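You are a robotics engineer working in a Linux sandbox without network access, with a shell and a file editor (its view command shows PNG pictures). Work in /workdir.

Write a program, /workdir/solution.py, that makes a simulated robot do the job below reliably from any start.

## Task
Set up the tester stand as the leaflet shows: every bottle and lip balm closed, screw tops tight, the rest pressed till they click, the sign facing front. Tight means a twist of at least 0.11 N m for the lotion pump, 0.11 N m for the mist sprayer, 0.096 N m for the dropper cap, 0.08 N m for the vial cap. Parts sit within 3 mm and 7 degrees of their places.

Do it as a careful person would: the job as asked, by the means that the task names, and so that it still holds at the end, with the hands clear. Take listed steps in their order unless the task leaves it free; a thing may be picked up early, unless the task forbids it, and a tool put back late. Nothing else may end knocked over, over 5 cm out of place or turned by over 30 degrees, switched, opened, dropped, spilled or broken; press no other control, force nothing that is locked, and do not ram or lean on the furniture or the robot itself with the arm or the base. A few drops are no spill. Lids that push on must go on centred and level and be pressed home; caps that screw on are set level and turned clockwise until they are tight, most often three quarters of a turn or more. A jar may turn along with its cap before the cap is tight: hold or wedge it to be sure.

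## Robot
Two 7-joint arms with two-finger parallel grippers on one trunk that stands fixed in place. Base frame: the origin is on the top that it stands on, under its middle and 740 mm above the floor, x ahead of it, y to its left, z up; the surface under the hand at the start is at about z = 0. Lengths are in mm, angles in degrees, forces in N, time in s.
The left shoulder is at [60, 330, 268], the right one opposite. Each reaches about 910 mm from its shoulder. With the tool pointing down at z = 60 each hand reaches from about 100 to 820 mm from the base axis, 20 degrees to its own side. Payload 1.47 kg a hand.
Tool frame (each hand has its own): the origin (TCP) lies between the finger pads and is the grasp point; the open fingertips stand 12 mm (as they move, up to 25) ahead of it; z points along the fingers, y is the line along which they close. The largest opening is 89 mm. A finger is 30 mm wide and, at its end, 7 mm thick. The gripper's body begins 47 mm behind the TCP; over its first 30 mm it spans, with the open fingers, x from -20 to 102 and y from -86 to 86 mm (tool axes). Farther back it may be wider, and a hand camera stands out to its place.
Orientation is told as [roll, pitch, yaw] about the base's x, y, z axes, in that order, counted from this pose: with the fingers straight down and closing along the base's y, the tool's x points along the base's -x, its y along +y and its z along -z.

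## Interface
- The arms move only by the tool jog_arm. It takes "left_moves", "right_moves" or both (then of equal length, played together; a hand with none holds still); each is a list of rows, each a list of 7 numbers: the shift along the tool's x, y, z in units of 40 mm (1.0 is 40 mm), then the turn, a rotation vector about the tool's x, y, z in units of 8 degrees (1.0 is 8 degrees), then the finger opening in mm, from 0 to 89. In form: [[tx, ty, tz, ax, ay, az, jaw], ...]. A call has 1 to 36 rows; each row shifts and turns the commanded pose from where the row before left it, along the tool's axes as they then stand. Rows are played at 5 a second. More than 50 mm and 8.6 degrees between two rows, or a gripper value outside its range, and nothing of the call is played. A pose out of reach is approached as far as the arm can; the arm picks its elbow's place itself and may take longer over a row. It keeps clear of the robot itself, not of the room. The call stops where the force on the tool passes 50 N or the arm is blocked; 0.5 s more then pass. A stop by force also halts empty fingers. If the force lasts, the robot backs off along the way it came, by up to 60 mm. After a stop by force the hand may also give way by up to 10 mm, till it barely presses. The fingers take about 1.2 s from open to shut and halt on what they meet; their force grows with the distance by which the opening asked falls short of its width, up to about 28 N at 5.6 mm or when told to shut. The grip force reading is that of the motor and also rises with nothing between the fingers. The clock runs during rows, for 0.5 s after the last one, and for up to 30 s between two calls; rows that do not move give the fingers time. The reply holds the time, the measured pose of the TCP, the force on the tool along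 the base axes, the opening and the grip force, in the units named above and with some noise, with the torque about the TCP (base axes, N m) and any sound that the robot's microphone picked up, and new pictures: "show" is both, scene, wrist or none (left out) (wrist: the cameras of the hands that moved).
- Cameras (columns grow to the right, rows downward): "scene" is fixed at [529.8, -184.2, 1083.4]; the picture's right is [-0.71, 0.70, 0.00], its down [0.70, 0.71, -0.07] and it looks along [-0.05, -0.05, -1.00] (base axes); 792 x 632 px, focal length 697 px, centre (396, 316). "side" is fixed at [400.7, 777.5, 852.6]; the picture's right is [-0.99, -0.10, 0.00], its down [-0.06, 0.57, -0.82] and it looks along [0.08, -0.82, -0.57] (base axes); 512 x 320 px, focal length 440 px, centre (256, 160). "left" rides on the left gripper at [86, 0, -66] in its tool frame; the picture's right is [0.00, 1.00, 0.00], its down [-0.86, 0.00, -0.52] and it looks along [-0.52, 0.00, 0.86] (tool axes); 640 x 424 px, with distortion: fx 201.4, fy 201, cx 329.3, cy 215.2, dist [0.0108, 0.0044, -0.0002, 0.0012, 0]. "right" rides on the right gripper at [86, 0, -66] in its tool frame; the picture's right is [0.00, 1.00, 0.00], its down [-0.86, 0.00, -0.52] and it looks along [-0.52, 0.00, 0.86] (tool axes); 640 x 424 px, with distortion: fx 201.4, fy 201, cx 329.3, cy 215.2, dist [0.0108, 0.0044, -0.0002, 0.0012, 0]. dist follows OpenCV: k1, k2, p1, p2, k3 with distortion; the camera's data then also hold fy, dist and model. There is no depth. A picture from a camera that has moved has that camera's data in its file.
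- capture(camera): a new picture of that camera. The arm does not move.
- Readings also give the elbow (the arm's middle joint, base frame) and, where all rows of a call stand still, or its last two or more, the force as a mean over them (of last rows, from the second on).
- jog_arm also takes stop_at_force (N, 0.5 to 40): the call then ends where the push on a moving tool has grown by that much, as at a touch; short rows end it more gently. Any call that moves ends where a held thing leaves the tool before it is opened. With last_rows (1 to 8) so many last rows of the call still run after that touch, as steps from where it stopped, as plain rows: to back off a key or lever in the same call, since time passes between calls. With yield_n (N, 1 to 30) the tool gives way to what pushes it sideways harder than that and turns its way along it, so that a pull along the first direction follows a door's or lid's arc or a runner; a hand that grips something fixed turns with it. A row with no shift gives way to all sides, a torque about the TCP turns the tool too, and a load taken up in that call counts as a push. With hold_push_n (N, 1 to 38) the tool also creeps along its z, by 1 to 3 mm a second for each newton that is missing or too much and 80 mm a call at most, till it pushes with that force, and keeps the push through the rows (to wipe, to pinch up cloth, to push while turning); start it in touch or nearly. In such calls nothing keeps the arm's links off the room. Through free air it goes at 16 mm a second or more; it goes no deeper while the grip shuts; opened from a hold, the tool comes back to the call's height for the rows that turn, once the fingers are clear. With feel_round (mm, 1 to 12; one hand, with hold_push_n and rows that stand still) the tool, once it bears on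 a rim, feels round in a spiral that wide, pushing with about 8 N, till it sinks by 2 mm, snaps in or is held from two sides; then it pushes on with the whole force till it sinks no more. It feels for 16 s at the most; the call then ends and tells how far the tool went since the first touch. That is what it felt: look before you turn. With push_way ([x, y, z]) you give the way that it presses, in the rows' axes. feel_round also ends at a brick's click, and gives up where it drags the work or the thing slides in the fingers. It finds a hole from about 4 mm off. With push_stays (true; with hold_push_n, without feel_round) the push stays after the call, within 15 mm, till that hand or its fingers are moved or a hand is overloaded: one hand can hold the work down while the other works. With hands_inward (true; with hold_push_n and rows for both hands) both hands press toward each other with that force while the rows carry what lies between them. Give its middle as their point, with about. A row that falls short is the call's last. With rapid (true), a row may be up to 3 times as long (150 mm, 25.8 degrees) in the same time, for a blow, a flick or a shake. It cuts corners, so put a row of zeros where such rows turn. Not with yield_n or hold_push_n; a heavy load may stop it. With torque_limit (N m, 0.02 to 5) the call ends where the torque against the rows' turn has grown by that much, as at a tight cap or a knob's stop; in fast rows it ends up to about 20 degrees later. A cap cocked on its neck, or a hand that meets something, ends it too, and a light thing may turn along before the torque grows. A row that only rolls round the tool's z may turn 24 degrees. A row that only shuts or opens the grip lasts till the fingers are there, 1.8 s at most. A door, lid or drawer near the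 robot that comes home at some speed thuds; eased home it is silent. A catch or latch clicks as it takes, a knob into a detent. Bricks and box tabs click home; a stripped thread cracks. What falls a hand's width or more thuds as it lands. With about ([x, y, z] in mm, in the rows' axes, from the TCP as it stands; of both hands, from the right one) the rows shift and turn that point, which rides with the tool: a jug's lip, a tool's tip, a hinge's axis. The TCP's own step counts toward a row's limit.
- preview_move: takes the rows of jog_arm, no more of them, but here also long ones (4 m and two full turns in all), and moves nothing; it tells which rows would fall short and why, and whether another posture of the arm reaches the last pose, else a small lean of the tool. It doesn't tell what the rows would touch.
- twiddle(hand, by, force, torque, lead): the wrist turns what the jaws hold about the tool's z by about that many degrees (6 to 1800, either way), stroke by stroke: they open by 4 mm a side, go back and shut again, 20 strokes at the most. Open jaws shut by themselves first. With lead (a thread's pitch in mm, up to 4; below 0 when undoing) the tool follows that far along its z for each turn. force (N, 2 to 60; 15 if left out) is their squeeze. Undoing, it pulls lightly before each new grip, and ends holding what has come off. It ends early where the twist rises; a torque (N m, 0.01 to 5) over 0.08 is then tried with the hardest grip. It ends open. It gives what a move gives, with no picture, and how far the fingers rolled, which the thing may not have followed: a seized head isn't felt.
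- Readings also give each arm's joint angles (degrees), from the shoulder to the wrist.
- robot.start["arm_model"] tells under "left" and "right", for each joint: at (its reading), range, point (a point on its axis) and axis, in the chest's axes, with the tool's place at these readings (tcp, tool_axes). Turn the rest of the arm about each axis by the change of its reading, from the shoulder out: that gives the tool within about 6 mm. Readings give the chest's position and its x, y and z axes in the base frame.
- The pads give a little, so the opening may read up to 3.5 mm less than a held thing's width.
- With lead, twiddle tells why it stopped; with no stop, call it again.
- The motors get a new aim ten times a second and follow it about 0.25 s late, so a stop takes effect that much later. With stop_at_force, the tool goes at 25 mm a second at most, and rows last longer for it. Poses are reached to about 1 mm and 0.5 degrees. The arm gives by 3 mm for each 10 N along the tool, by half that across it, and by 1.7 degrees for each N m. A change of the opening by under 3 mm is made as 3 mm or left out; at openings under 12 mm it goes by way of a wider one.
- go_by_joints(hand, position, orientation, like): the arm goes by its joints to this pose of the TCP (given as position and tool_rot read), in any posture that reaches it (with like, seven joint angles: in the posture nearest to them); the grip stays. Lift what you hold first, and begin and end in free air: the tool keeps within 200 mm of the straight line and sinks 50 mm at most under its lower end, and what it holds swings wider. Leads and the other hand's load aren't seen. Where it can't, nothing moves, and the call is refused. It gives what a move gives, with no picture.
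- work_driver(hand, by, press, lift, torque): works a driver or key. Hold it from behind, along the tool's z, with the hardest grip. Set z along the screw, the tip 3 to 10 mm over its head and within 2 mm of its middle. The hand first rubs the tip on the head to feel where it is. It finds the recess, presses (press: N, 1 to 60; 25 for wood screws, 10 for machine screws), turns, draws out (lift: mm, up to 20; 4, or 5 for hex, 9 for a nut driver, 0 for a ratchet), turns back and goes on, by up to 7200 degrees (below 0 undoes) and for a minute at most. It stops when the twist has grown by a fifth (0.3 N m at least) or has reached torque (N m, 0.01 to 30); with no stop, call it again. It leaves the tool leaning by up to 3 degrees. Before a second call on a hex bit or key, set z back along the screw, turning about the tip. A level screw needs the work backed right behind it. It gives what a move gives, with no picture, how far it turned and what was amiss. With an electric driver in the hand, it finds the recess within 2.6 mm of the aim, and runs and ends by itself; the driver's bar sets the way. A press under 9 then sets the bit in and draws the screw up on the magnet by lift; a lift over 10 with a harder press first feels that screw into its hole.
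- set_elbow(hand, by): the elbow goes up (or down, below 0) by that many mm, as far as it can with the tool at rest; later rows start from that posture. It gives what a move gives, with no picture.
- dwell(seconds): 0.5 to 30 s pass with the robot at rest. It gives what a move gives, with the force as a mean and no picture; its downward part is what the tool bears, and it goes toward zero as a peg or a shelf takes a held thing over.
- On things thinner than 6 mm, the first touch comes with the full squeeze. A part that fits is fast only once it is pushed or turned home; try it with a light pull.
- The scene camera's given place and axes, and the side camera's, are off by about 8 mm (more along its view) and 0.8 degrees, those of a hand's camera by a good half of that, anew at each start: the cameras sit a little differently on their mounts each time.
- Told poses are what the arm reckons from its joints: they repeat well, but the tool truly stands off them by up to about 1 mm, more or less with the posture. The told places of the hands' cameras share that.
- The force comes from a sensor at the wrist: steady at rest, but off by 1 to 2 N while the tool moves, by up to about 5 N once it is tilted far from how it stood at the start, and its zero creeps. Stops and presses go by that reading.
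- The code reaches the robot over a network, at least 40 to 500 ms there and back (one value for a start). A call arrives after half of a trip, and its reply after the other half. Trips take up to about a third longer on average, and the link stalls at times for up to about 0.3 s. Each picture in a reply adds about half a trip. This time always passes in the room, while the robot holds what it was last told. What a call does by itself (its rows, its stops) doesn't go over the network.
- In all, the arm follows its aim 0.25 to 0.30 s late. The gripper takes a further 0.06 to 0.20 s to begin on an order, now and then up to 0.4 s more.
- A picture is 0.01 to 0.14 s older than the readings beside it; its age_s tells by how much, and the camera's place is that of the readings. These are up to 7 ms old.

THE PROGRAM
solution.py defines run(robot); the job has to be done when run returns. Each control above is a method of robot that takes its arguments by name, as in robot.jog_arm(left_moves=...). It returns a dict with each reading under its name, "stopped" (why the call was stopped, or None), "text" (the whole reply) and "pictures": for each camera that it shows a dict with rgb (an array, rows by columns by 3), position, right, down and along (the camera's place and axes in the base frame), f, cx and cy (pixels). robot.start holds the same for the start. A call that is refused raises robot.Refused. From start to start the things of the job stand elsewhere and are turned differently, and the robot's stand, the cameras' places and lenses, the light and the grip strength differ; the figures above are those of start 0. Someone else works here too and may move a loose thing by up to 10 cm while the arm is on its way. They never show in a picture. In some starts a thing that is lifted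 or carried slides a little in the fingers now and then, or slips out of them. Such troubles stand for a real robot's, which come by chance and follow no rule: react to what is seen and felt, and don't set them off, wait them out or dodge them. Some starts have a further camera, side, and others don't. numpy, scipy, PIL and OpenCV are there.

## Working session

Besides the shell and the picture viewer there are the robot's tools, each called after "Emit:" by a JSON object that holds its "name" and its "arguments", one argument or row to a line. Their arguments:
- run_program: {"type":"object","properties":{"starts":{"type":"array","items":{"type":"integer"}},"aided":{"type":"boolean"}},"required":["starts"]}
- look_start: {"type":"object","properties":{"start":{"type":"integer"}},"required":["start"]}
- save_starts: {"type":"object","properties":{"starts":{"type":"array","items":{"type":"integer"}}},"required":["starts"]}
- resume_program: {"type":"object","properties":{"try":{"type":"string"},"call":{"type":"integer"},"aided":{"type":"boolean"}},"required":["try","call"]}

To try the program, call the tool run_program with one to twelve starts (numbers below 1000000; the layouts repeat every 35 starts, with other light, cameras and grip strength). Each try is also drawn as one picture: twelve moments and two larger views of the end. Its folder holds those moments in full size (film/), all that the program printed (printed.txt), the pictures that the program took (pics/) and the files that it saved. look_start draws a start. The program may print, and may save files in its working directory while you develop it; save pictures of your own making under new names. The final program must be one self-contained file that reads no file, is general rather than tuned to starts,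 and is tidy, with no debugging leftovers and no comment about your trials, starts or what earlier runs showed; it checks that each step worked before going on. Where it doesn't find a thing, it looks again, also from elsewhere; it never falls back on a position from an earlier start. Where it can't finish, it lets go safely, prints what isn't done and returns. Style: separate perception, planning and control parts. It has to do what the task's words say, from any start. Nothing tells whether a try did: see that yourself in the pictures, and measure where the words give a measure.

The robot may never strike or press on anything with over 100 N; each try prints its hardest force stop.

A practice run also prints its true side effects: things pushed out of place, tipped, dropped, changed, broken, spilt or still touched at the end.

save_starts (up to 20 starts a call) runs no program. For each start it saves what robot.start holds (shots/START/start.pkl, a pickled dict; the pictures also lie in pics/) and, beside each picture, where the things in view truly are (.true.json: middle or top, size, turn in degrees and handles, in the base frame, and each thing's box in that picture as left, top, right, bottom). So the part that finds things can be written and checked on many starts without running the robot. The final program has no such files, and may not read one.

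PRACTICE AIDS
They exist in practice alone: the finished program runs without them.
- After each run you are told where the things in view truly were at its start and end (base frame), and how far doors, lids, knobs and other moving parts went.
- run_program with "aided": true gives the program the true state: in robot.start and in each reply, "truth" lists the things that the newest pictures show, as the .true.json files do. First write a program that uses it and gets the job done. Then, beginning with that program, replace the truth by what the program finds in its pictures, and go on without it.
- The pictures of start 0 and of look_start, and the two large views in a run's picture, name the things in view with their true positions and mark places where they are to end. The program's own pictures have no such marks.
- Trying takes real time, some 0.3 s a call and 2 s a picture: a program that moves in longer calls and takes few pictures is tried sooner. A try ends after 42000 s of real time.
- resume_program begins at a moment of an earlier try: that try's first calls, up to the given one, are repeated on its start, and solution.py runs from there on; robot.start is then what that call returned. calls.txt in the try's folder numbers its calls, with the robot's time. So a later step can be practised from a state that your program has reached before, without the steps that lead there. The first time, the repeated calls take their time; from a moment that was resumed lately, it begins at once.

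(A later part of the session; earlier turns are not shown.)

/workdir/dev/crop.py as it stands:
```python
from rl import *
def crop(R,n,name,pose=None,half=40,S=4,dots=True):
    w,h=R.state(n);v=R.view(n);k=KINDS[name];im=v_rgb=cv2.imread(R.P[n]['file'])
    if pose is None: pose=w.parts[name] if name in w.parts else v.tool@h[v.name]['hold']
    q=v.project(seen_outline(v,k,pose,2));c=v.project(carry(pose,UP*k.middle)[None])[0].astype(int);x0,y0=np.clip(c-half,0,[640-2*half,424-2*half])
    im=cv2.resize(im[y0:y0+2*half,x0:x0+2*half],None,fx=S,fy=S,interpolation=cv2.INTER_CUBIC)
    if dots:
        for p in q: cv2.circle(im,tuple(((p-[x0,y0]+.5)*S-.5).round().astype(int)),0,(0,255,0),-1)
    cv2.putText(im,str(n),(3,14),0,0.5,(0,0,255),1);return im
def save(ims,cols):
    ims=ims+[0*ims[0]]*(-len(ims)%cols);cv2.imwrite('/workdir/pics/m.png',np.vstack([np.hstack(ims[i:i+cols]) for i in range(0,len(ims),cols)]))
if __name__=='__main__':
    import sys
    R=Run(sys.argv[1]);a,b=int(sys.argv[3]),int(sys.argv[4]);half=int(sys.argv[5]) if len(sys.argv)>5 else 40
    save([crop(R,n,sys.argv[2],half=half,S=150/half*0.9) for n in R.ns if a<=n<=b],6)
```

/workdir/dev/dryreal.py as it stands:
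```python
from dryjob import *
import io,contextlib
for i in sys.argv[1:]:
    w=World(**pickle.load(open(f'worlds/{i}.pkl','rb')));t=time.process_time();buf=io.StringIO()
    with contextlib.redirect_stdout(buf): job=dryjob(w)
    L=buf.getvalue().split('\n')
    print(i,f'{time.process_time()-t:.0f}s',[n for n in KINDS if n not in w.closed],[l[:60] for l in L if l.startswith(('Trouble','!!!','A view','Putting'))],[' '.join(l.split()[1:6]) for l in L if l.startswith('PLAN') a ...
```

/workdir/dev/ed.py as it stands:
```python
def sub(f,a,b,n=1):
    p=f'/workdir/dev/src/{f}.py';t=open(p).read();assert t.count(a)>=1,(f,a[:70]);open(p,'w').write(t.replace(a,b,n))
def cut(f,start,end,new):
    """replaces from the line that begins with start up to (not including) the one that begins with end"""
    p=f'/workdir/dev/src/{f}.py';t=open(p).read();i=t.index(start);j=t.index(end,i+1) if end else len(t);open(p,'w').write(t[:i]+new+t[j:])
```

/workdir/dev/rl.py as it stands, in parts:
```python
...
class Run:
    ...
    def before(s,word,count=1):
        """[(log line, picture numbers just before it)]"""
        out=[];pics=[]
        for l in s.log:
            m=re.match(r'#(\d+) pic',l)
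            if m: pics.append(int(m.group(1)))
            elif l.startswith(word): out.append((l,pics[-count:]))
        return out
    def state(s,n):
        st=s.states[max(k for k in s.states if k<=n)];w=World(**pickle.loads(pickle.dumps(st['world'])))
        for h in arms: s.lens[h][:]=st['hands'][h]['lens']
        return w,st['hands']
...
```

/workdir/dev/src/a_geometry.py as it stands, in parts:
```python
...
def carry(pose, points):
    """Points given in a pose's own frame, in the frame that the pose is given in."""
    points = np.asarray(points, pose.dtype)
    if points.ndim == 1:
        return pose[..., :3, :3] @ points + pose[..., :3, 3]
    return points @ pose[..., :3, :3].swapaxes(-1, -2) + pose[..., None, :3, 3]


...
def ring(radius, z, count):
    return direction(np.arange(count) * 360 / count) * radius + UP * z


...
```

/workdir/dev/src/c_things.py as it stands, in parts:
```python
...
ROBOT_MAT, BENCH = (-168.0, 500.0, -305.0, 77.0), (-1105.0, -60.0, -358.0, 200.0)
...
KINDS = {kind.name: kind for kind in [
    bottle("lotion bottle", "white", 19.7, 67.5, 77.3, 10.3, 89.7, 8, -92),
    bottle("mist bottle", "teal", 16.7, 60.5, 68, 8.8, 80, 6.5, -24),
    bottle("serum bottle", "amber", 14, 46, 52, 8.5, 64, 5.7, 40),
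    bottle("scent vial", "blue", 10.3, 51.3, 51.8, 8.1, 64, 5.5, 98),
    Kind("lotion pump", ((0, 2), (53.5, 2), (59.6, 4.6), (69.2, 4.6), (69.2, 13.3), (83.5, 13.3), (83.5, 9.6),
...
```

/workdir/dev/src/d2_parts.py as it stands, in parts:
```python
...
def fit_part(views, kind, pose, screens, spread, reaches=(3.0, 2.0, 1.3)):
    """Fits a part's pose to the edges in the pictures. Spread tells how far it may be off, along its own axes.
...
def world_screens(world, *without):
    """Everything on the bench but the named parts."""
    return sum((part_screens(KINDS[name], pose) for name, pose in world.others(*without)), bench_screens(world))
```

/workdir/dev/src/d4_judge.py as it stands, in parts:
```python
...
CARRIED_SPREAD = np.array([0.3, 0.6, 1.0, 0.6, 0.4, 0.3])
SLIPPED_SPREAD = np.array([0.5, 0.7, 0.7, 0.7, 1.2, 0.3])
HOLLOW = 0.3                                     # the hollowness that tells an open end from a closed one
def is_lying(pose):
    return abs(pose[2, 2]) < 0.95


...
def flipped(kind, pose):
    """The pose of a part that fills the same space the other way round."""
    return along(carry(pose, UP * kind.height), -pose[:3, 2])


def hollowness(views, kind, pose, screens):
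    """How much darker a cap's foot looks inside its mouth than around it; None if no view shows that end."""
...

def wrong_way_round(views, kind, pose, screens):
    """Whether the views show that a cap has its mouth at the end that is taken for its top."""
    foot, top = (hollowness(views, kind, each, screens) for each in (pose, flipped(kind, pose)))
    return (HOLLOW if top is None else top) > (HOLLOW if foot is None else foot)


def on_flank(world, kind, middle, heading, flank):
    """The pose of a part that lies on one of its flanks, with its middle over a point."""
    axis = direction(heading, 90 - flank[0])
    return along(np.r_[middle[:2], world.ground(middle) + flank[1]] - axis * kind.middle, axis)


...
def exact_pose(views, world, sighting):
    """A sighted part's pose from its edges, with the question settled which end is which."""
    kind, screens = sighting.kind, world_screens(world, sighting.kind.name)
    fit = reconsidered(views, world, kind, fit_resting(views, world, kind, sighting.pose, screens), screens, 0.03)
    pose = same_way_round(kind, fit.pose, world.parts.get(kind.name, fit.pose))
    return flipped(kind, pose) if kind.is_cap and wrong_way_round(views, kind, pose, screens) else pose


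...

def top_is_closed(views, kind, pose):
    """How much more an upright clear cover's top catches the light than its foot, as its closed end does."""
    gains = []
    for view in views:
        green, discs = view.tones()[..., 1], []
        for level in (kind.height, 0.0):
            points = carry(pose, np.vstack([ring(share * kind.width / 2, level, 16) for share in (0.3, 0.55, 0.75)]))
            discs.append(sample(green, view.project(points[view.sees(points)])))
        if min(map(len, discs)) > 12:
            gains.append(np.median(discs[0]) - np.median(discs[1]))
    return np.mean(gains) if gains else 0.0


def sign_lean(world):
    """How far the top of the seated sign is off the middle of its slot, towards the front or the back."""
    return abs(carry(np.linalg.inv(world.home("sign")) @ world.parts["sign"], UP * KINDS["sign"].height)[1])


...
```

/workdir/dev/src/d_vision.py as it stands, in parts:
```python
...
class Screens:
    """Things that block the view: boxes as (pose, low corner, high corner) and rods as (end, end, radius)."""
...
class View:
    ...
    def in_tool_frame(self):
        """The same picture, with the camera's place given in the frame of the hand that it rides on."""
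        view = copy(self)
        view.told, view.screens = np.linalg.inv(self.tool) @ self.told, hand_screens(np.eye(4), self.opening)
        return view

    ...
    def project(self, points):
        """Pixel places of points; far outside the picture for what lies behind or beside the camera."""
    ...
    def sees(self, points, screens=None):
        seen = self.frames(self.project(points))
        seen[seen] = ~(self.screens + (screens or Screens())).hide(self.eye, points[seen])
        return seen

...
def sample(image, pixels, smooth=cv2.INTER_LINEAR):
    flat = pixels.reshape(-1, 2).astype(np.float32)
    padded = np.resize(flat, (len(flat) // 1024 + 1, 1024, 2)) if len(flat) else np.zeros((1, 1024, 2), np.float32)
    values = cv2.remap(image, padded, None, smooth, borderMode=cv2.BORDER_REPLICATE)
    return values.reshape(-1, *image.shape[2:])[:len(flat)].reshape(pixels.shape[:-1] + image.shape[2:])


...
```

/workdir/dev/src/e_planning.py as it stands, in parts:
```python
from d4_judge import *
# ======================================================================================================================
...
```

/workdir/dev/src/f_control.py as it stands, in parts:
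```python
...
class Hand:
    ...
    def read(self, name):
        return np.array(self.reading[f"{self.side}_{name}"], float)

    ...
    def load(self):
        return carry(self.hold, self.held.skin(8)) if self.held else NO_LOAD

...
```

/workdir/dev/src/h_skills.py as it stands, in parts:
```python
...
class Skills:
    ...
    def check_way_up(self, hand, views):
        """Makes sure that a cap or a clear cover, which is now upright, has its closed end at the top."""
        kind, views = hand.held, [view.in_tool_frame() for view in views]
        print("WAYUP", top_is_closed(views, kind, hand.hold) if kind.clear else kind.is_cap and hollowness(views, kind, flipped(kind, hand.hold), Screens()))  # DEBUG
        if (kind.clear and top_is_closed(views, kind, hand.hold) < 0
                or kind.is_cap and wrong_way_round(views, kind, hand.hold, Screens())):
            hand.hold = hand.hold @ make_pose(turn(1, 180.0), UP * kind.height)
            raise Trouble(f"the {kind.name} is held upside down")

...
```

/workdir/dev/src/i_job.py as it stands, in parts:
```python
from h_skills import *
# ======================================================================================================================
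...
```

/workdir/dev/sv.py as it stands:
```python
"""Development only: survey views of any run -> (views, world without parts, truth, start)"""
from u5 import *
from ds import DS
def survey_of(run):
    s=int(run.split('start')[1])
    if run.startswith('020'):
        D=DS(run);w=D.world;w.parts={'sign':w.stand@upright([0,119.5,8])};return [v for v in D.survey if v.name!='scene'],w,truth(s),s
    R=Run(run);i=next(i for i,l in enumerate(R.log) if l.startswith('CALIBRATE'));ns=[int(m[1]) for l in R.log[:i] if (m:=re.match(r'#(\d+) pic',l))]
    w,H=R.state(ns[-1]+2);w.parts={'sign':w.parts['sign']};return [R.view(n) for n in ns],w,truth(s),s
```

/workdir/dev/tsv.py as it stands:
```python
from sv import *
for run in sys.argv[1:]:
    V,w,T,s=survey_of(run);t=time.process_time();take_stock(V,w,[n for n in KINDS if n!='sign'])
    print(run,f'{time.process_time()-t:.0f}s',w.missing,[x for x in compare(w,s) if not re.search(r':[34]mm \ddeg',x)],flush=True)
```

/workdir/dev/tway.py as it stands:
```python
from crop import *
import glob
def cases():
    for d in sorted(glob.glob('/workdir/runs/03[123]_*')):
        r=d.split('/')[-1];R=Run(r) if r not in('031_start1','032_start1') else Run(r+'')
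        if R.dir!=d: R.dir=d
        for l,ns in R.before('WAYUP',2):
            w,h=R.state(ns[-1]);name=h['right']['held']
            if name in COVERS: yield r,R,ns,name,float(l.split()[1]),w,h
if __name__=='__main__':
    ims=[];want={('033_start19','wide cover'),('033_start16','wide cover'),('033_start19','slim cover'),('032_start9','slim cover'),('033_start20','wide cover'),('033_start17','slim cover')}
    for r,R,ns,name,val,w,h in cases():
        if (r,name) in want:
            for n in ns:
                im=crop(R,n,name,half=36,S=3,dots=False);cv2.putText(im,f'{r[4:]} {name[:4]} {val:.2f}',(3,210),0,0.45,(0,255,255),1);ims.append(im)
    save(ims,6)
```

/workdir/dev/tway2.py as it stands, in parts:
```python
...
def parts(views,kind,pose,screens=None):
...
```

```bash
cd /workdir/dev; python - <<'E'
from ed import *
cut('d4_judge','def top_is_closed','def sign_lean','')
cut('d4_judge','def wrong_way_round','def on_flank','''def lustre(view, kind, pose, level, screens):
    """How bright one end of a clear cover looks, less what its rim is brighter than its inside; NaN if it is hidden."""
    green, radius = view.tones()[..., 1], kind.width / 2
    disc = carry(pose, np.vstack([ring(share * radius, level, 16) for share in (0.3, 0.55, 0.72)]))
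    rings = carry(pose, np.array([ring(radius - inward, level, 32) for inward in (0.2, 0.7, 1.2, 3.0)]))
    disc, rings = disc[view.sees(disc, screens)], rings[:, view.sees(rings[1], screens) & view.sees(rings[3], screens)]
    if len(disc) < 13 or rings.shape[1] < 11:
        return np.nan
    tones = sample(green, view.project(rings))
    return np.median(sample(green, view.project(disc))) - np.median(tones[:3].max(0) - tones[3])


def closedness(views, kind, pose, screens, upward):
    """How much more a clear cover's top looks closed than its foot.

    A closed end catches the light when it faces upward; when the cover lies, it is the duller one.
    """
    gains = []
    for view in views:
        seen = fit_part([view], kind, pose, screens, SLIPPED_SPREAD, reaches=(2.0, 1.3)).pose
        gains.append(lustre(view, kind, seen, kind.height, screens) - lustre(view, kind, seen, 0.0, screens))
    gains = [gain for gain in gains if np.isfinite(gain)]
    return np.mean(gains or [0.0]) * (1 if upward else -1)


def wrong_way_round(views, kind, pose, screens, upward):
    """Whether the views show that a cap or a cover has its mouth at the end that is taken for its top."""
    if kind.clear:
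        return closedness(views, kind, pose, screens, upward) < -0.03
    if not kind.is_cap:
        return False
    foot, top = (hollowness(views, kind, each, screens) for each in (pose, flipped(kind, pose)))
    return (HOLLOW if top is None else top) > (HOLLOW if foot is None else foot)


''')
sub('d4_judge','''    return flipped(kind, pose) if kind.is_cap and wrong_way_round(views, kind, pose, screens) else pose''','''    return flipped(kind, pose) if wrong_way_round(views, kind, pose, screens, not is_lying(pose)) else pose''')
cut('h_skills','''        print("WAYUP"''','''            hand.hold = hand.hold @''','''        print("WAYUP", closedness(views, kind, hand.hold, Screens(), True) if kind.clear else kind.is_cap and hollowness(views, kind, flipped(kind, hand.hold), Screens()))  # DEBUG
        if wrong_way_round(views, kind, hand.hold, Screens(), True):
''')
t=open('src/d4_judge.py').read()
t=t.replace('def closedness(views, kind, pose, screens, upward)','def closedness(views, kind, pose, screens, on_end)').replace('(1 if upward else -1)','(1 if on_end else -1)').replace('screens, upward)','screens, on_end)').replace('A closed end catches the light when it faces upward; when the cover lies, it is the duller one.','The closed end catches the light when the cover is on end; when it lies, that end is the duller one.')
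open('src/d4_judge.py','w').write(t)
E
cat > tway4.py <<'E'
from tway import *
L=[];H=[];S=[]
for r,name,val,pics,pose in pickle.load(open('lyingcovers.pkl','rb')):
    R=Run(r);w,h=R.state(pics[-1]);L.append(closedness([R.view(n) for n in pics],KINDS[name],pose,world_screens(w,name),False)*np.sign(val))
for r,R,ns,name,val,w,h in cases():
    k=KINDS[name];vs=[R.view(n).in_tool_frame() for n in ns];hold=fit_part(vs,k,h['right']['hold'],Screens(),CARRIED_SPREAD).pose
    H.append(closedness(vs,k,hold,Screens(),True)*(1 if val>=0 else -1))
    loc=[x for x in R.before('LOCATE '+name,3) if x[1][-1]<ns[0]][-1]
    if int(loc[0].split('t')[-1]) in (0,180):
        w2,_=R.state(loc[1][-1]+3);pics=[n for n in loc[1] if loc[1][-1]-n<10]
        if name in w2.parts: S.append((round(float(closedness([R.view(n) for n in pics],k,w2.parts[name],world_screens(w2,name),True)*(1 if val>=0 else -1)),2),r[2:],name[:4],loc[0][-4:]))
np.set_printoptions(precision=2)
print('lying',np.sort(L));print('held',np.sort(H)[:14]);print('standing',sorted(S)[:8],len(S),[s for s in S if s[2]=='slim'])
E
python tway4.py
```

```text
lying [-0.02  0.01  0.02  0.03  0.04  0.05  0.05  0.05  0.06  0.07  0.08  0.08  0.08  0.09  0.09  0.1   0.1   0.1   0.1   0.11  0.12  0.12  0.12  0.13  0.13  0.13  0.13  0.14  0.14  0.15  0.15  0.15  0.15  0.15  0.15  0.15
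  0.15  0.16  0.16  0.16  0.19  0.19  0.19  0.19  0.23]
held [0.08 0.16 0.17 0.19 0.25 0.27 0.27 0.3  0.31 0.33 0.33 0.34 0.34 0.35]
standing [(0.16, '3_start21', 'wide', '2 t0'), (0.25, '3_start19', 'wide', '5 t0'), (0.3, '3_start16', 'wide', '6 t0'), (0.31, '2_start11', 'wide', '3 t0'), (0.34, '2_start5', 'wide', '3 t0'), (0.34, '3_start10', 'wide', '3 t0'), (0.35, '1_start5', 'wide', '8 t0'), (0.36, '3_start14', 'wide', '6 t0')] 33 [(0.38, '3_start17', 'slim', '0 t0')]
```

```bash
cd /workdir/dev
(timeout 500 python tsv.py 033_start14 033_start21 2>&1 | tail -8 | cut -c1-250) & (timeout 500 python dryreal.py 3 2>&1 | tail -4 | cut -c1-200); wait; python build.py
```

```text
033_start14 37s set() []
033_start21 41s set() ['vial cap:5mm 19deg']
3 108s ['sign'] ['Trouble: the sign found nothing to rest on.', 'Trouble: the sign found nothing to rest on.'] ['roller insert 23.9 right span21', 'wide cover 24.4 right span25', 'vial cap 16.8 right 
3223 lines
```

```bash
cd /workdir/dev; grep -n "stop_at_force\|stopped\|def lower\|Skills" dryjob.py dry.py dryreal.py | cut -c1-260
```

```text
dryjob.py:37:class DrySkills(Skills):
dryjob.py:47:        n=hand.held.name;Skills.lay_down(s,hand,stroke,pose);s.world.parts[n]=pose
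dryjob.py:56:    job=Job(robot);job.rig.world=w;job.skills=DrySkills(job.rig,job.scout);job.rig.view=lambda c:None;job.scout.find=lambda *a:None;job.TRIES=2
dry.py:10:        r={'t':0,'stopped':None,'text':'','pictures':{}}
```

```bash
cd /workdir/dev; sed -n 37,55p dryjob.py | cut -c1-200; sed -i 's/^class DrySkills(Skills):/class DrySkills(Skills):\n    def tip_in(s,hand,low): hand.glide(low)/' dryjob.py
```

```text
class DrySkills(Skills):
    def sight(s,*a): pass
    def measure_seated(s,*a): return True
    def measure_hold(s,*a): pass
    def in_hand(s,*a): pass
    def check_grip(s,*a): pass
    def check_way_up(s,*a): pass
    def measure_stand(s,*a): pass
    def insert(s,hand,stroke,low): hand.move(low)
    def lay_down(s,hand,stroke,pose):
        n=hand.held.name;Skills.lay_down(s,hand,stroke,pose);s.world.parts[n]=pose
    def screw(s,hand,name):
        st,arc=plan_turning(hand.arm,s.rig.room(hand,handled=name),KINDS[name],s.world.parts[name],hand.joints);s.come_over(hand,name,st);hand.rise();s.mark_closed(name);print('ARC',name,arc,round(st.
    def press(s,hand,name):
        st=plan_pressing(hand.arm,s.rig.room(hand,[name]),KINDS[name],s.world.parts[name],hand.joints);s.come_over(hand,name,st);hand.rise();s.mark_closed(name)
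FELT=next(i+1 for i,l in enumerate(open('/workdir/dev/src/h_skills.py')) if 'KINDS[felt].width' in l)
def dryjob(w,only=None):
    robot=Fake({'left':np.array([51.1,-4.4,4.1,99.1,.4,85.3,-124.9]),'right':np.array([-72.5,-22.3,44.2,121.2,15.8,75.7,145.5])})
    Hand.grips=lambda s,k:(s.robot.w.__setitem__(s.side,k),s.reading.__setitem__(s.side+'_grip_width',k),s.held or not any(k==KINDS[c].width for c in COVERS) or sys._getframe(1).f_lineno!=FELT)[2]
```

Emit:
{"name": "run_program", "arguments": {
  "starts": [22,23,24,25,26,27,28,29,30,32]
}}

```text
start 22: the program ran to its end; ended at 1786 s after 997 calls; force stops 0; side effects: none; picture: runs/034_start22/film.png
truly, at the start (base frame, mm): lotion bottle middle [565.0, -525.0, 53.0], turned -145.0 degrees; mist bottle middle [640.0, -576.0, 48.0], turned 135.0 degrees; serum bottle middle [683.0, -618.0, 40.0], turned 135.0 degrees; scent vial middle [726.0, -402.0, 40.0], turned 104.0 degrees; lip balm tube middle [720.0, -681.0, 8.0], turned -136.0 degrees; lip balm tube middle [772.0, -476.0, 38.0], turned 84.0 degrees; lip balm tube middle [779.0, -521.0, 38.0], turned -158.0 degrees; lip balm tube middle [695.0, -327.0, 38.0], turned 80.0 degrees; header sign middle [432.0, -417.0, 63.0], turned 135.0 degrees; lotion pump middle [392.0, -7.0, 22.0], turned 152.0 degrees; wide clear cover middle [269.0, -153.0, 22.0], turned -146.0 degrees; mist sprayer middle [274.0, -218.0, 60.0], turned 135.0 degrees; slim clear cover middle [191.0, -153.0, 19.0], turned -176.0 degrees; dropper cap middle [326.0, -109.0, 20.0], turned -68.0 degrees; roller insert middle [257.0, -22.0, 8.0], turned -15.0 degrees; vial cap middle [454.0, -52.0, 19.0], turned -137.0 degrees
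truly, at the end (base frame, mm): lotion bottle middle [570.0, -408.0, 79.0], turned -135.0 degrees; mist bottle middle [521.0, -360.0, 74.0], turned 109.0 degrees; serum bottle middle [478.0, -315.0, 66.0], turned -14.0 degrees; scent vial middle [436.0, -274.0, 66.0], turned 78.0 degrees; lip balm tube middle [611.0, -365.0, 46.0], turned 102.0 degrees; lip balm tube middle [569.0, -322.0, 46.0], turned -6.0 degrees; lip balm tube middle [527.0, -280.0, 46.0], turned 103.0 degrees; lip balm tube middle [485.0, -238.0, 46.0], turned 80.0 degrees; header sign middle [475.0, -375.0, 89.0], turned 135.0 degrees; lotion pump middle [570.0, -408.0, 97.0], turned 146.0 degrees; wide clear cover middle [570.0, -408.0, 141.0], turned -87.0 degrees; mist sprayer middle [521.0, -360.0, 92.0], turned 139.0 degrees; slim clear cover middle [521.0, -360.0, 131.0], turned 93.0 degrees; dropper cap middle [478.0, -315.0, 85.0], turned -12.0 degrees; roller insert middle [436.0, -274.0, 101.0], turned 73.0 degrees; vial cap middle [436.0, -274.0, 101.0], turned 61.0 degrees
The stand is set up.
CPU 203 WALL 3747 calls 997

start 23: the program ran to its end; ended at 1757 s after 1084 calls; force stops 0; side effects: none; picture: runs/034_start23/film.png
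truly, at the start (base frame, mm): lotion bottle middle [585.0, -510.0, 53.0], turned -45.0 degrees; mist bottle middle [640.0, -576.0, 48.0], turned 135.0 degrees; serum bottle middle [683.0, -618.0, 40.0], turned 135.0 degrees; scent vial middle [813.0, -448.0, 40.0], turned 144.0 degrees; lip balm tube middle [620.0, -282.0, 38.0], turned 41.0 degrees; lip balm tube middle [485.0, -541.0, 8.0], turned -45.0 degrees; lip balm tube middle [785.0, -509.0, 38.0], turned -73.0 degrees; lip balm tube middle [736.0, -609.0, 38.0], turned 61.0 degrees; header sign middle [432.0, -417.0, 63.0], turned 135.0 degrees; lotion pump middle [275.0, -338.0, 12.0], turned -133.0 degrees; wide clear cover middle [242.0, -23.0, 14.0], turned -172.0 degrees; mist sprayer middle [274.0, -218.0, 60.0], turned 135.0 degrees; slim clear cover middle [187.0, -235.0, 11.0], turned 46.0 degrees; dropper cap middle [411.0, -84.0, 20.0], turned -68.0 degrees; roller insert middle [264.0, -156.0, 15.0], turned 49.0 degrees; vial cap middle [325.0, 54.0, 11.0], turned 76.0 degrees
truly, at the end (base frame, mm): lotion bottle middle [571.0, -410.0, 79.0], turned -49.0 degrees; mist bottle middle [522.0, -361.0, 74.0], turned 127.0 degrees; serum bottle middle [478.0, -316.0, 66.0], turned 150.0 degrees; scent vial middle [436.0, -275.0, 66.0], turned 50.0 degrees; lip balm tube middle [611.0, -365.0, 46.0], turned 101.0 degrees; lip balm tube middle [570.0, -323.0, 46.0], turned 56.0 degrees; lip balm tube middle [527.0, -281.0, 46.0], turned -173.0 degrees; lip balm tube middle [484.0, -238.0, 46.0], turned 107.0 degrees; header sign middle [475.0, -376.0, 89.0], turned 135.0 degrees; lotion pump middle [571.0, -410.0, 97.0], turned 122.0 degrees; wide clear cover middle [571.0, -410.0, 141.0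], turned 147.0 degrees; mist sprayer middle [522.0, -361.0, 92.0], turned 173.0 degrees; slim clear cover middle [522.0, -361.0, 131.0], turned 67.0 degrees; dropper cap middle [478.0, -316.0, 85.0], turned 71.0 degrees; roller insert middle [436.0, -275.0, 101.0], turned 85.0 degrees; vial cap middle [436.0, -275.0, 101.0], turned 62.0 degrees
Trouble: no way is found to bring the green cap to its place.
Trouble: no way is found to bring the green cap to its place.
Trouble: no way is found to bring the green cap to its place.
Trouble: no way is found to bring the green cap to its place.
Trouble: no way is found to bring the green cap to its place.
Trouble: no way is found to bring the green cap to its place.
Trouble: no way is found to bring the green cap to its place.
Trouble: no way is found to bring the green cap to its place.
Not done: green cap.
CPU 229 WALL 3617 calls 1084

start 24: the program ran to its end; ended at 1767 s after 1014 calls; force stops 0; side effects: none; picture: runs/034_start24/film.png
truly, at the start (base frame, mm): lotion bottle middle [591.0, -527.0, 53.0], turned 135.0 degrees; mist bottle middle [622.0, -568.0, 48.0], turned -49.0 degrees; serum bottle middle [665.0, -623.0, 40.0], turned -30.0 degrees; scent vial middle [810.0, -531.0, 40.0], turned -13.0 degrees; lip balm tube middle [765.0, -401.0, 38.0], turned 75.0 degrees; lip balm tube middle [801.0, -430.0, 38.0], turned 145.0 degrees; lip balm tube middle [744.0, -438.0, 38.0], turned 145.0 degrees; lip balm tube middle [685.0, -295.0, 38.0], turned -110.0 degrees; header sign middle [432.0, -417.0, 63.0], turned 135.0 degrees; lotion pump middle [183.0, -112.0, 14.0], turned -29.0 degrees; wide clear cover middle [380.0, -100.0, 22.0], turned -20.0 degrees; mist sprayer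 middle [274.0, -218.0, 60.0], turned 135.0 degrees; slim clear cover middle [256.0, -305.0, 11.0], turned 157.0 degrees; dropper cap middle [433.0, -123.0, 20.0], turned -114.0 degrees; roller insert middle [270.0, -35.0, 8.0], turned -102.0 degrees; vial cap middle [212.0, -58.0, 11.0], turned 78.0 degrees
truly, at the end (base frame, mm): lotion bottle middle [571.0, -409.0, 79.0], turned 140.0 degrees; mist bottle middle [522.0, -361.0, 74.0], turned -58.0 degrees; serum bottle middle [477.0, -315.0, 66.0], turned -1.0 degrees; scent vial middle [436.0, -276.0, 66.0], turned -89.0 degrees; lip balm tube middle [612.0, -365.0, 46.0], turned 25.0 degrees; lip balm tube middle [569.0, -322.0, 46.0], turned 44.0 degrees; lip balm tube middle [527.0, -280.0, 46.0], turned 107.0 degrees; lip balm tube middle [484.0, -238.0, 46.0], turned -100.0 degrees; header sign middle [475.0, -375.0, 89.0], turned 135.0 degrees; lotion pump middle [571.0, -409.0, 97.0], turned 84.0 degrees; wide clear cover middle [571.0, -409.0, 141.0], turned -81.0 degrees; mist sprayer middle [522.0, -361.0, 92.0], turned 93.0 degrees; slim clear cover middle [522.0, -361.0, 131.0], turned 25.0 degrees; dropper cap middle [477.0, -315.0, 85.0], turned 174.0 degrees; roller insert middle [436.0, -276.0, 101.0], turned 38.0 degrees; vial cap middle [436.0, -276.0, 101.0], turned -87.0 degrees
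Trouble: the right arm was stopped on its way (stopped (right hand): the held thing left the tool; the commanded pose is now the measured one).
Putting down: the lotion pump slipped out of the fingers.
Trouble: the lotion pump found nothing to rest on.
The stand is set up.
CPU 161 WALL 3774 calls 1014

start 25: the program ran to its end; ended at 2135 s after 1093 calls; force stops 0; side effects: none; picture: runs/034_start25/film.png
truly, at the start (base frame, mm): lotion bottle middle [555.0, -491.0, 53.0], turned 135.0 degrees; mist bottle middle [605.0, -541.0, 48.0], turned 135.0 degrees; serum bottle middle [693.0, -647.0, 14.0], turned -135.0 degrees; scent vial middle [665.0, -323.0, 40.0], turned -75.0 degrees; lip balm tube middle [561.0, -589.0, 30.0], turned -39.0 degrees; lip balm tube middle [595.0, -231.0, 38.0], turned 173.0 degrees; lip balm tube middle [809.0, -523.0, 8.0], turned -134.0 degrees; lip balm tube middle [641.0, -267.0, 38.0], turned -123.0 degrees; header sign middle [396.0, -382.0, 63.0], turned 135.0 degrees; lotion pump middle [372.0, 0.0, 22.0], turned -102.0 degrees; wide clear cover middle [177.0, -159.0, 22.0], turned -135.0 degrees; mist sprayer middle [239.0, -182.0, 60.0], turned 135.0 degrees; slim clear cover middle [305.0, -101.0, 19.0], turned -7.0 degrees; dropper cap middle [396.0, -40.0, 19.0], turned -110.0 degrees; roller insert middle [225.0, -263.0, 8.0], turned -5.0 degrees; vial cap middle [290.0, -31.0, 19.0], turned -124.0 degrees
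truly, at the end (base frame, mm): lotion bottle middle [535.0, -375.0, 79.0], turned 152.0 degrees; mist bottle middle [488.0, -327.0, 74.0], turned -1.0 degrees; serum bottle middle [442.0, -282.0, 66.0], turned 64.0 degrees; scent vial middle [401.0, -240.0, 66.0], turned -111.0 degrees; lip balm tube middle [577.0, -330.0, 46.0], turned -29.0 degrees; lip balm tube middle [534.0, -288.0, 46.0], turned 124.0 degrees; lip balm tube middle [492.0, -245.0, 46.0], turned 147.0 degrees; lip balm tube middle [448.0, -203.0, 46.0], turned -154.0 degrees; header sign middle [440.0, -341.0, 89.0], turned 135.0 degrees; lotion pump middle [535.0, -375.0, 97.0], turned 104.0 degrees; wide clear cover middle [535.0, -375.0, 141.0], turned 95.0 degrees; mist sprayer middle [488.0, -327.0, 92.0], turned -31.0 degrees; slim clear cover middle [488.0, -327.0, 131.0], turned 87.0 degrees; dropper cap middle [442.0, -282.0, 85.0], turned -34.0 degrees; roller insert middle [401.0, -240.0, 101.0], turned 29.0 degrees; vial cap middle [401.0, -240.0, 101.0], turned 104.0 degrees
The stand is set up.
CPU 228 WALL 4117 calls 1093

start 26: the program ran to its end; ended at 2180 s after 1439 calls; force stops 0; side effects: none; picture: runs/034_start26/film.png
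truly, at the start (base frame, mm): lotion bottle middle [591.0, -527.0, 53.0], turned 135.0 degrees; mist bottle middle [640.0, -576.0, 48.0], turned 135.0 degrees; serum bottle middle [683.0, -618.0, 40.0], turned 135.0 degrees; scent vial middle [506.0, -581.0, 10.0], turned -45.0 degrees; lip balm tube middle [803.0, -597.0, 8.0], turned 45.0 degrees; lip balm tube middle [714.0, -503.0, 38.0], turned -136.0 degrees; lip balm tube middle [624.0, -277.0, 38.0], turned -127.0 degrees; lip balm tube middle [774.0, -480.0, 38.0], turned -106.0 degrees; header sign middle [432.0, -417.0, 63.0], turned 135.0 degrees; lotion pump middle [395.0, -210.0, 22.0], turned -48.0 degrees; wide clear cover middle [384.0, -83.0, 22.0], turned 21.0 degrees; mist sprayer middle [274.0, -218.0, 60.0], turned 135.0 degrees; slim clear cover middle [130.0, -224.0, 11.0], turned 64.0 degrees; dropper cap middle [365.0, -6.0, 20.0], turned -97.0 degrees; roller insert middle [235.0, -280.0, 8.0], turned 49.0 degrees; vial cap middle [238.0, -114.0, 19.0], turned 179.0 degrees
truly, at the end (base frame, mm): lotion bottle middle [569.0, -409.0, 79.0], turned 121.0 degrees; mist bottle middle [522.0, -360.0, 74.0], turned 128.0 degrees; serum bottle middle [476.0, -315.0, 66.0], turned 164.0 degrees; scent vial middle [435.0, -274.0, 66.0], turned -15.0 degrees; lip balm tube middle [611.0, -365.0, 46.0], turned -52.0 degrees; lip balm tube middle [569.0, -322.0, 46.0], turned 164.0 degrees; lip balm tube middle [526.0, -279.0, 46.0], turned -107.0 degrees; lip balm tube middle [484.0, -238.0, 46.0], turned -67.0 degrees; header sign middle [474.0, -375.0, 89.0], turned 135.0 degrees; lotion pump middle [569.0, -409.0, 97.0], turned 66.0 degrees; wide clear cover middle [569.0, -409.0,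 141.0], turned -37.0 degrees; mist sprayer middle [522.0, -360.0, 92.0], turned 151.0 degrees; slim clear cover middle [587.0, -543.0, 22.0], turned -152.0 degrees; dropper cap middle [476.0, -315.0, 85.0], turned 172.0 degrees; roller insert middle [435.0, -274.0, 101.0], turned 69.0 degrees; vial cap middle [435.0, -274.0, 101.0], turned 69.0 degrees
d to 0 mm where the slim cover should be.
Trouble: the slim cover does not go into its place.
Trouble: the fingers closed to 19 mm where the green cap should be.
Trouble: the fingers closed to 19 mm where the green cap should be.
Trouble: the fingers closed to 19 mm where the green cap should be.
Trouble: the fingers closed to 19 mm where the green cap should be.
Trouble: the fingers closed to 19 mm where the green cap should be.
Trouble: the fingers closed to 19 mm where the green cap should be.
Trouble: the fingers closed to 20 mm where the green cap should be.
Trouble: the fingers closed to 19 mm where the green cap should be.
Not done: slim cover, green cap.
CPU 316 WALL 4074 calls 1439

start 27: the program ran to its end; ended at 1914 s after 997 calls; force stops 0; side effects: none; picture: runs/034_start27/film.png
truly, at the start (base frame, mm): lotion bottle middle [591.0, -527.0, 53.0], turned 135.0 degrees; mist bottle middle [640.0, -576.0, 48.0], turned 135.0 degrees; serum bottle middle [726.0, -707.0, 14.0], turned -135.0 degrees; scent vial middle [671.0, -329.0, 40.0], turned 177.0 degrees; lip balm tube middle [649.0, -639.0, 38.0], turned 26.0 degrees; lip balm tube middle [579.0, -577.0, 38.0], turned 128.0 degrees; lip balm tube middle [794.0, -425.0, 38.0], turned 5.0 degrees; lip balm tube middle [740.0, -362.0, 38.0], turned -68.0 degrees; header sign middle [432.0, -417.0, 63.0], turned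 135.0 degrees; lotion pump middle [456.0, -150.0, 22.0], turned -146.0 degrees; wide clear cover middle [321.0, 48.0, 14.0], turned 160.0 degrees; mist sprayer middle [274.0, -218.0, 60.0], turned 135.0 degrees; slim clear cover middle [378.0, -22.0, 19.0], turned 47.0 degrees; dropper cap middle [255.0, -153.0, 20.0], turned -59.0 degrees; roller insert middle [193.0, -97.0, 8.0], turned -77.0 degrees; vial cap middle [368.0, -240.0, 19.0], turned 103.0 degrees
truly, at the end (base frame, mm): lotion bottle middle [571.0, -409.0, 79.0], turned 121.0 degrees; mist bottle middle [521.0, -361.0, 74.0], turned 128.0 degrees; serum bottle middle [476.0, -315.0, 66.0], turned 164.0 degrees; scent vial middle [436.0, -275.0, 66.0], turned 157.0 degrees; lip balm tube middle [612.0, -365.0, 46.0], turned -4.0 degrees; lip balm tube middle [569.0, -323.0, 46.0], turned -23.0 degrees; lip balm tube middle [527.0, -280.0, 46.0], turned -105.0 degrees; lip balm tube middle [484.0, -238.0, 46.0], turned -107.0 degrees; header sign middle [475.0, -375.0, 89.0], turned 135.0 degrees; lotion pump middle [571.0, -409.0, 97.0], turned 62.0 degrees; wide clear cover middle [571.0, -409.0, 141.0], turned 110.0 degrees; mist sprayer middle [521.0, -361.0, 92.0], turned 157.0 degrees; slim clear cover middle [521.0, -361.0, 131.0], turned 82.0 degrees; dropper cap middle [476.0, -315.0, 85.0], turned 129.0 degrees; roller insert middle [436.0, -275.0, 101.0], turned 86.0 degrees; vial cap middle [436.0, -275.0, 101.0], turned 111.0 degrees
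The stand is set up.
CPU 152 WALL 3793 calls 997

start 28: the program ran to its end; ended at 1867 s after 983 calls; force stops 0; side effects: none; picture: runs/034_start28/film.png
truly, at the start (base frame, mm): lotion bottle middle [586.0, -505.0, 53.0], turned -15.0 degrees; mist bottle middle [632.0, -556.0, 48.0], turned -134.0 degrees; serum bottle middle [712.0, -636.0, 40.0], turned -43.0 degrees; scent vial middle [604.0, -259.0, 40.0], turned 114.0 degrees; lip balm tube middle [662.0, -318.0, 38.0], turned 51.0 degrees; lip balm tube middle [706.0, -314.0, 38.0], turned -37.0 degrees; lip balm tube middle [704.0, -483.0, 38.0], turned 51.0 degrees; lip balm tube middle [657.0, -486.0, 38.0], turned -99.0 degrees; header sign middle [432.0, -417.0, 63.0], turned 135.0 degrees; lotion pump middle [400.0, -126.0, 22.0], turned -36.0 degrees; wide clear cover middle [438.0, -77.0, 22.0], turned -1.0 degrees; mist sprayer middle [274.0, -218.0, 60.0], turned 135.0 degrees; slim clear cover middle [193.0, -124.0, 11.0], turned 142.0 degrees; dropper cap middle [170.0, -189.0, 20.0], turned 19.0 degrees; roller insert middle [254.0, -92.0, 16.0], turned -41.0 degrees; vial cap middle [476.0, -114.0, 19.0], turned 30.0 degrees
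truly, at the end (base frame, mm): lotion bottle middle [570.0, -409.0, 79.0], turned -9.0 degrees; mist bottle middle [522.0, -362.0, 74.0], turned -114.0 degrees; serum bottle middle [477.0, -316.0, 66.0], turned -28.0 degrees; scent vial middle [436.0, -275.0, 66.0], turned 79.0 degrees; lip balm tube middle [612.0, -365.0, 46.0], turned -49.0 degrees; lip balm tube middle [569.0, -323.0, 46.0], turned -77.0 degrees; lip balm tube middle [527.0, -280.0, 46.0], turned 50.0 degrees; lip balm tube middle [484.0, -238.0, 46.0], turned -78.0 degrees; header sign middle [475.0, -375.0, 89.0], turned 135.0 degrees; lotion pump middle [570.0, -409.0, 97.0], turned 63.0 degrees; wide clear cover middle [570.0, -409.0, 141.0], turned -52.0 degrees; mist sprayer middle [522.0, -362.0, 92.0], turned 155.0 degrees; slim clear cover middle [522.0, -362.0, 131.0], turned 78.0 degrees; dropper cap middle [477.0, -316.0, 85.0], turned 88.0 degrees; roller insert middle [436.0, -275.0, 101.0], turned 110.0 degrees; vial cap middle [436.0, -275.0, 101.0], turned 63.0 degrees
The stand is set up.
CPU 155 WALL 3706 calls 983

start 29: the program ran to its end; ended at 2795 s after 1757 calls; force stops 0; side effects: none; picture: runs/034_start29/film.png
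truly, at the start (base frame, mm): lotion bottle middle [591.0, -527.0, 53.0], turned 135.0 degrees; mist bottle middle [640.0, -576.0, 48.0], turned 135.0 degrees; serum bottle middle [683.0, -618.0, 40.0], turned 135.0 degrees; scent vial middle [746.0, -368.0, 40.0], turned -78.0 degrees; lip balm tube middle [768.0, -464.0, 38.0], turned 104.0 degrees; lip balm tube middle [600.0, -260.0, 38.0], turned 61.0 degrees; lip balm tube middle [567.0, -566.0, 38.0], turned 128.0 degrees; lip balm tube middle [531.0, -204.0, 38.0], turned -56.0 degrees; header sign middle [432.0, -417.0, 63.0], turned 135.0 degrees; lotion pump middle [261.0, -307.0, 13.0], turned -120.0 degrees; wide clear cover middle [202.0, -116.0, 12.0], turned 46.0 degrees; mist sprayer middle [274.0, -218.0, 60.0], turned 135.0 degrees; slim clear cover middle [261.0, -3.0, 11.0], turned 164.0 degrees; dropper cap middle [406.0, -93.0, 19.0], turned -80.0 degrees; roller insert middle [322.0, -238.0, 15.0], turned 66.0 degrees; vial cap middle [328.0, 5.0, 15.0], turned 167.0 degrees
truly, at the end (base frame, mm): lotion bottle middle [568.0, -409.0, 79.0], turned 142.0 degrees; mist bottle middle [519.0, -362.0, 74.0], turned 129.0 degrees; serum bottle middle [474.0, -316.0, 66.0], turned 157.0 degrees; scent vial middle [433.0, -276.0, 66.0], turned -91.0 degrees; lip balm tube middle [609.0, -366.0, 46.0], turned 6.0 degrees; lip balm tube middle [566.0, -323.0, 46.0], turned 91.0 degrees; lip balm tube middle [524.0, -281.0, 46.0], turned 159.0 degrees; lip balm tube middle [481.0, -239.0, 46.0], turned -67.0 degrees; header sign middle [472.0, -376.0, 89.0], turned 135.0 degrees; lotion pump middle [568.0, -409.0, 97.0], turned 117.0 degrees; wide clear cover middle [730.0, -359.0, 20.0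], turned 45.0 degrees; mist sprayer middle [519.0, -362.0, 92.0], turned 148.0 degrees; slim clear cover middle [519.0, -362.0, 131.0], turned 45.0 degrees; dropper cap middle [474.0, -316.0, 85.0], turned 35.0 degrees; roller insert middle [433.0, -276.0, 101.0], turned 77.0 degrees; vial cap middle [395.0, -217.0, 19.0], turned 46.0 degrees
rouble: the wide cover is not to be found.
Trouble: the wide cover is not to be found.
Trouble: the wide cover is not to be found.
Trouble: the wide cover is not to be found.
Trouble: the wide cover is not to be found.
Trouble: the wide cover is not to be found.
Trouble: the fingers do not find the vial cap.
Trouble: the fingers do not find the vial cap.
Trouble: the fingers do not find the vial cap.
Trouble: the fingers do not find the vial cap.
Trouble: the fingers do not find the vial cap.
Trouble: the fingers do not find the vial cap.
Trouble: the fingers do not find the vial cap.
Trouble: the fingers do not find the vial cap.
Not done: wide cover, vial cap.
CPU 367 WALL 4733 calls 1757

start 30: the program ran to its end; ended at 1738 s after 1121 calls; force stops 0; side effects: none; picture: runs/034_start30/film.png
truly, at the start (base frame, mm): lotion bottle middle [601.0, -543.0, 53.0], turned -142.0 degrees; mist bottle middle [670.0, -587.0, 48.0], turned -102.0 degrees; serum bottle middle [747.0, -679.0, 14.0], turned 45.0 degrees; scent vial middle [618.0, -229.0, 40.0], turned 18.0 degrees; lip balm tube middle [706.0, -363.0, 38.0], turned -53.0 degrees; lip balm tube middle [726.0, -334.0, 38.0], turned 99.0 degrees; lip balm tube middle [649.0, -294.0, 38.0], turned -104.0 degrees; lip balm tube middle [721.0, -397.0, 38.0], turned 178.0 degrees; header sign middle [431.0, -417.0, 63.0], turned 135.0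 degrees; lotion pump middle [166.0, -173.0, 14.0], turned -29.0 degrees; wide clear cover middle [287.0, -283.0, 22.0], turned 149.0 degrees; mist sprayer middle [274.0, -218.0, 60.0], turned 135.0 degrees; slim clear cover middle [231.0, -78.0, 14.0], turned 154.0 degrees; dropper cap middle [295.0, -1.0, 11.0], turned 89.0 degrees; roller insert middle [386.0, -117.0, 15.0], turned -73.0 degrees; vial cap middle [382.0, -52.0, 19.0], turned 96.0 degrees
truly, at the end (base frame, mm): lotion bottle middle [570.0, -409.0, 79.0], turned -142.0 degrees; mist bottle middle [522.0, -361.0, 74.0], turned -122.0 degrees; serum bottle middle [477.0, -317.0, 66.0], turned -105.0 degrees; scent vial middle [436.0, -275.0, 66.0], turned -8.0 degrees; lip balm tube middle [611.0, -365.0, 46.0], turned -22.0 degrees; lip balm tube middle [569.0, -323.0, 46.0], turned 89.0 degrees; lip balm tube middle [527.0, -281.0, 46.0], turned -104.0 degrees; lip balm tube middle [484.0, -238.0, 46.0], turned 147.0 degrees; header sign middle [476.0, -376.0, 89.0], turned 135.0 degrees; lotion pump middle [570.0, -409.0, 97.0], turned 84.0 degrees; wide clear cover middle [570.0, -409.0, 141.0], turned 26.0 degrees; mist sprayer middle [522.0, -361.0, 92.0], turned 174.0 degrees; slim clear cover middle [522.0, -361.0, 131.0], turned 24.0 degrees; dropper cap middle [477.0, -317.0, 85.0], turned 64.0 degrees; roller insert middle [436.0, -275.0, 101.0], turned 55.0 degrees; vial cap middle [436.0, -275.0, 101.0], turned 51.0 degrees
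Trouble: the right hand did not get where it was sent (it fell short).
The stand is set up.
CPU 155 WALL 3608 calls 1121

start 32: the program ran to its end; ended at 1580 s after 997 calls; force stops 0; side effects: none; picture: runs/034_start32/film.png
truly, at the start (base frame, mm): lotion bottle middle [591.0, -527.0, 53.0], turned 135.0 degrees; mist bottle middle [656.0, -575.0, 48.0], turned -50.0 degrees; serum bottle middle [683.0, -618.0, 40.0], turned 135.0 degrees; scent vial middle [603.0, -662.0, 10.0], turned -49.0 degrees; lip balm tube middle [650.0, -255.0, 38.0], turned -104.0 degrees; lip balm tube middle [798.0, -547.0, 38.0], turned -97.0 degrees; lip balm tube middle [666.0, -343.0, 38.0], turned 122.0 degrees; lip balm tube middle [513.0, -544.0, 30.0], turned -134.0 degrees; header sign middle [432.0, -417.0, 63.0], turned 135.0 degrees; lotion pump middle [243.0, -73.0, 14.0], turned -127.0 degrees; wide clear cover middle [425.0, -115.0, 22.0], turned -14.0 degrees; mist sprayer middle [274.0, -218.0, 60.0], turned 135.0 degrees; slim clear cover middle [284.0, -317.0, 11.0], turned -45.0 degrees; dropper cap middle [138.0, -130.0, 12.0], turned 170.0 degrees; roller insert middle [281.0, 18.0, 8.0], turned 98.0 degrees; vial cap middle [83.0, -182.0, 11.0], turned 176.0 degrees
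truly, at the end (base frame, mm): lotion bottle middle [570.0, -409.0, 79.0], turned 139.0 degrees; mist bottle middle [523.0, -361.0, 74.0], turned 167.0 degrees; serum bottle middle [477.0, -315.0, 66.0], turned 159.0 degrees; scent vial middle [436.0, -275.0, 66.0], turned -45.0 degrees; lip balm tube middle [612.0, -365.0, 46.0], turned -145.0 degrees; lip balm tube middle [569.0, -322.0, 46.0], turned 153.0 degrees; lip balm tube middle [527.0, -280.0, 46.0], turned 127.0 degrees; lip balm tube middle [484.0, -237.0, 46.0], turned -143.0 degrees; header sign middle [475.0, -375.0, 89.0], turned 135.0 degrees; lotion pump middle [570.0, -409.0, 97.0], turned 101.0 degrees; wide clear cover middle [570.0, -409.0, 141.0], turned -44.0 degrees; mist sprayer middle [523.0, -361.0, 92.0], turned -18.0 degrees; slim clear cover middle [523.0, -361.0, 131.0], turned 57.0 degrees; dropper cap middle [477.0, -315.0, 85.0], turned 87.0 degrees; roller insert middle [436.0, -275.0, 101.0], turned 138.0 degrees; vial cap middle [436.0, -275.0, 101.0], turned 64.0 degrees
The stand is set up.
CPU 175 WALL 3434 calls 997
```

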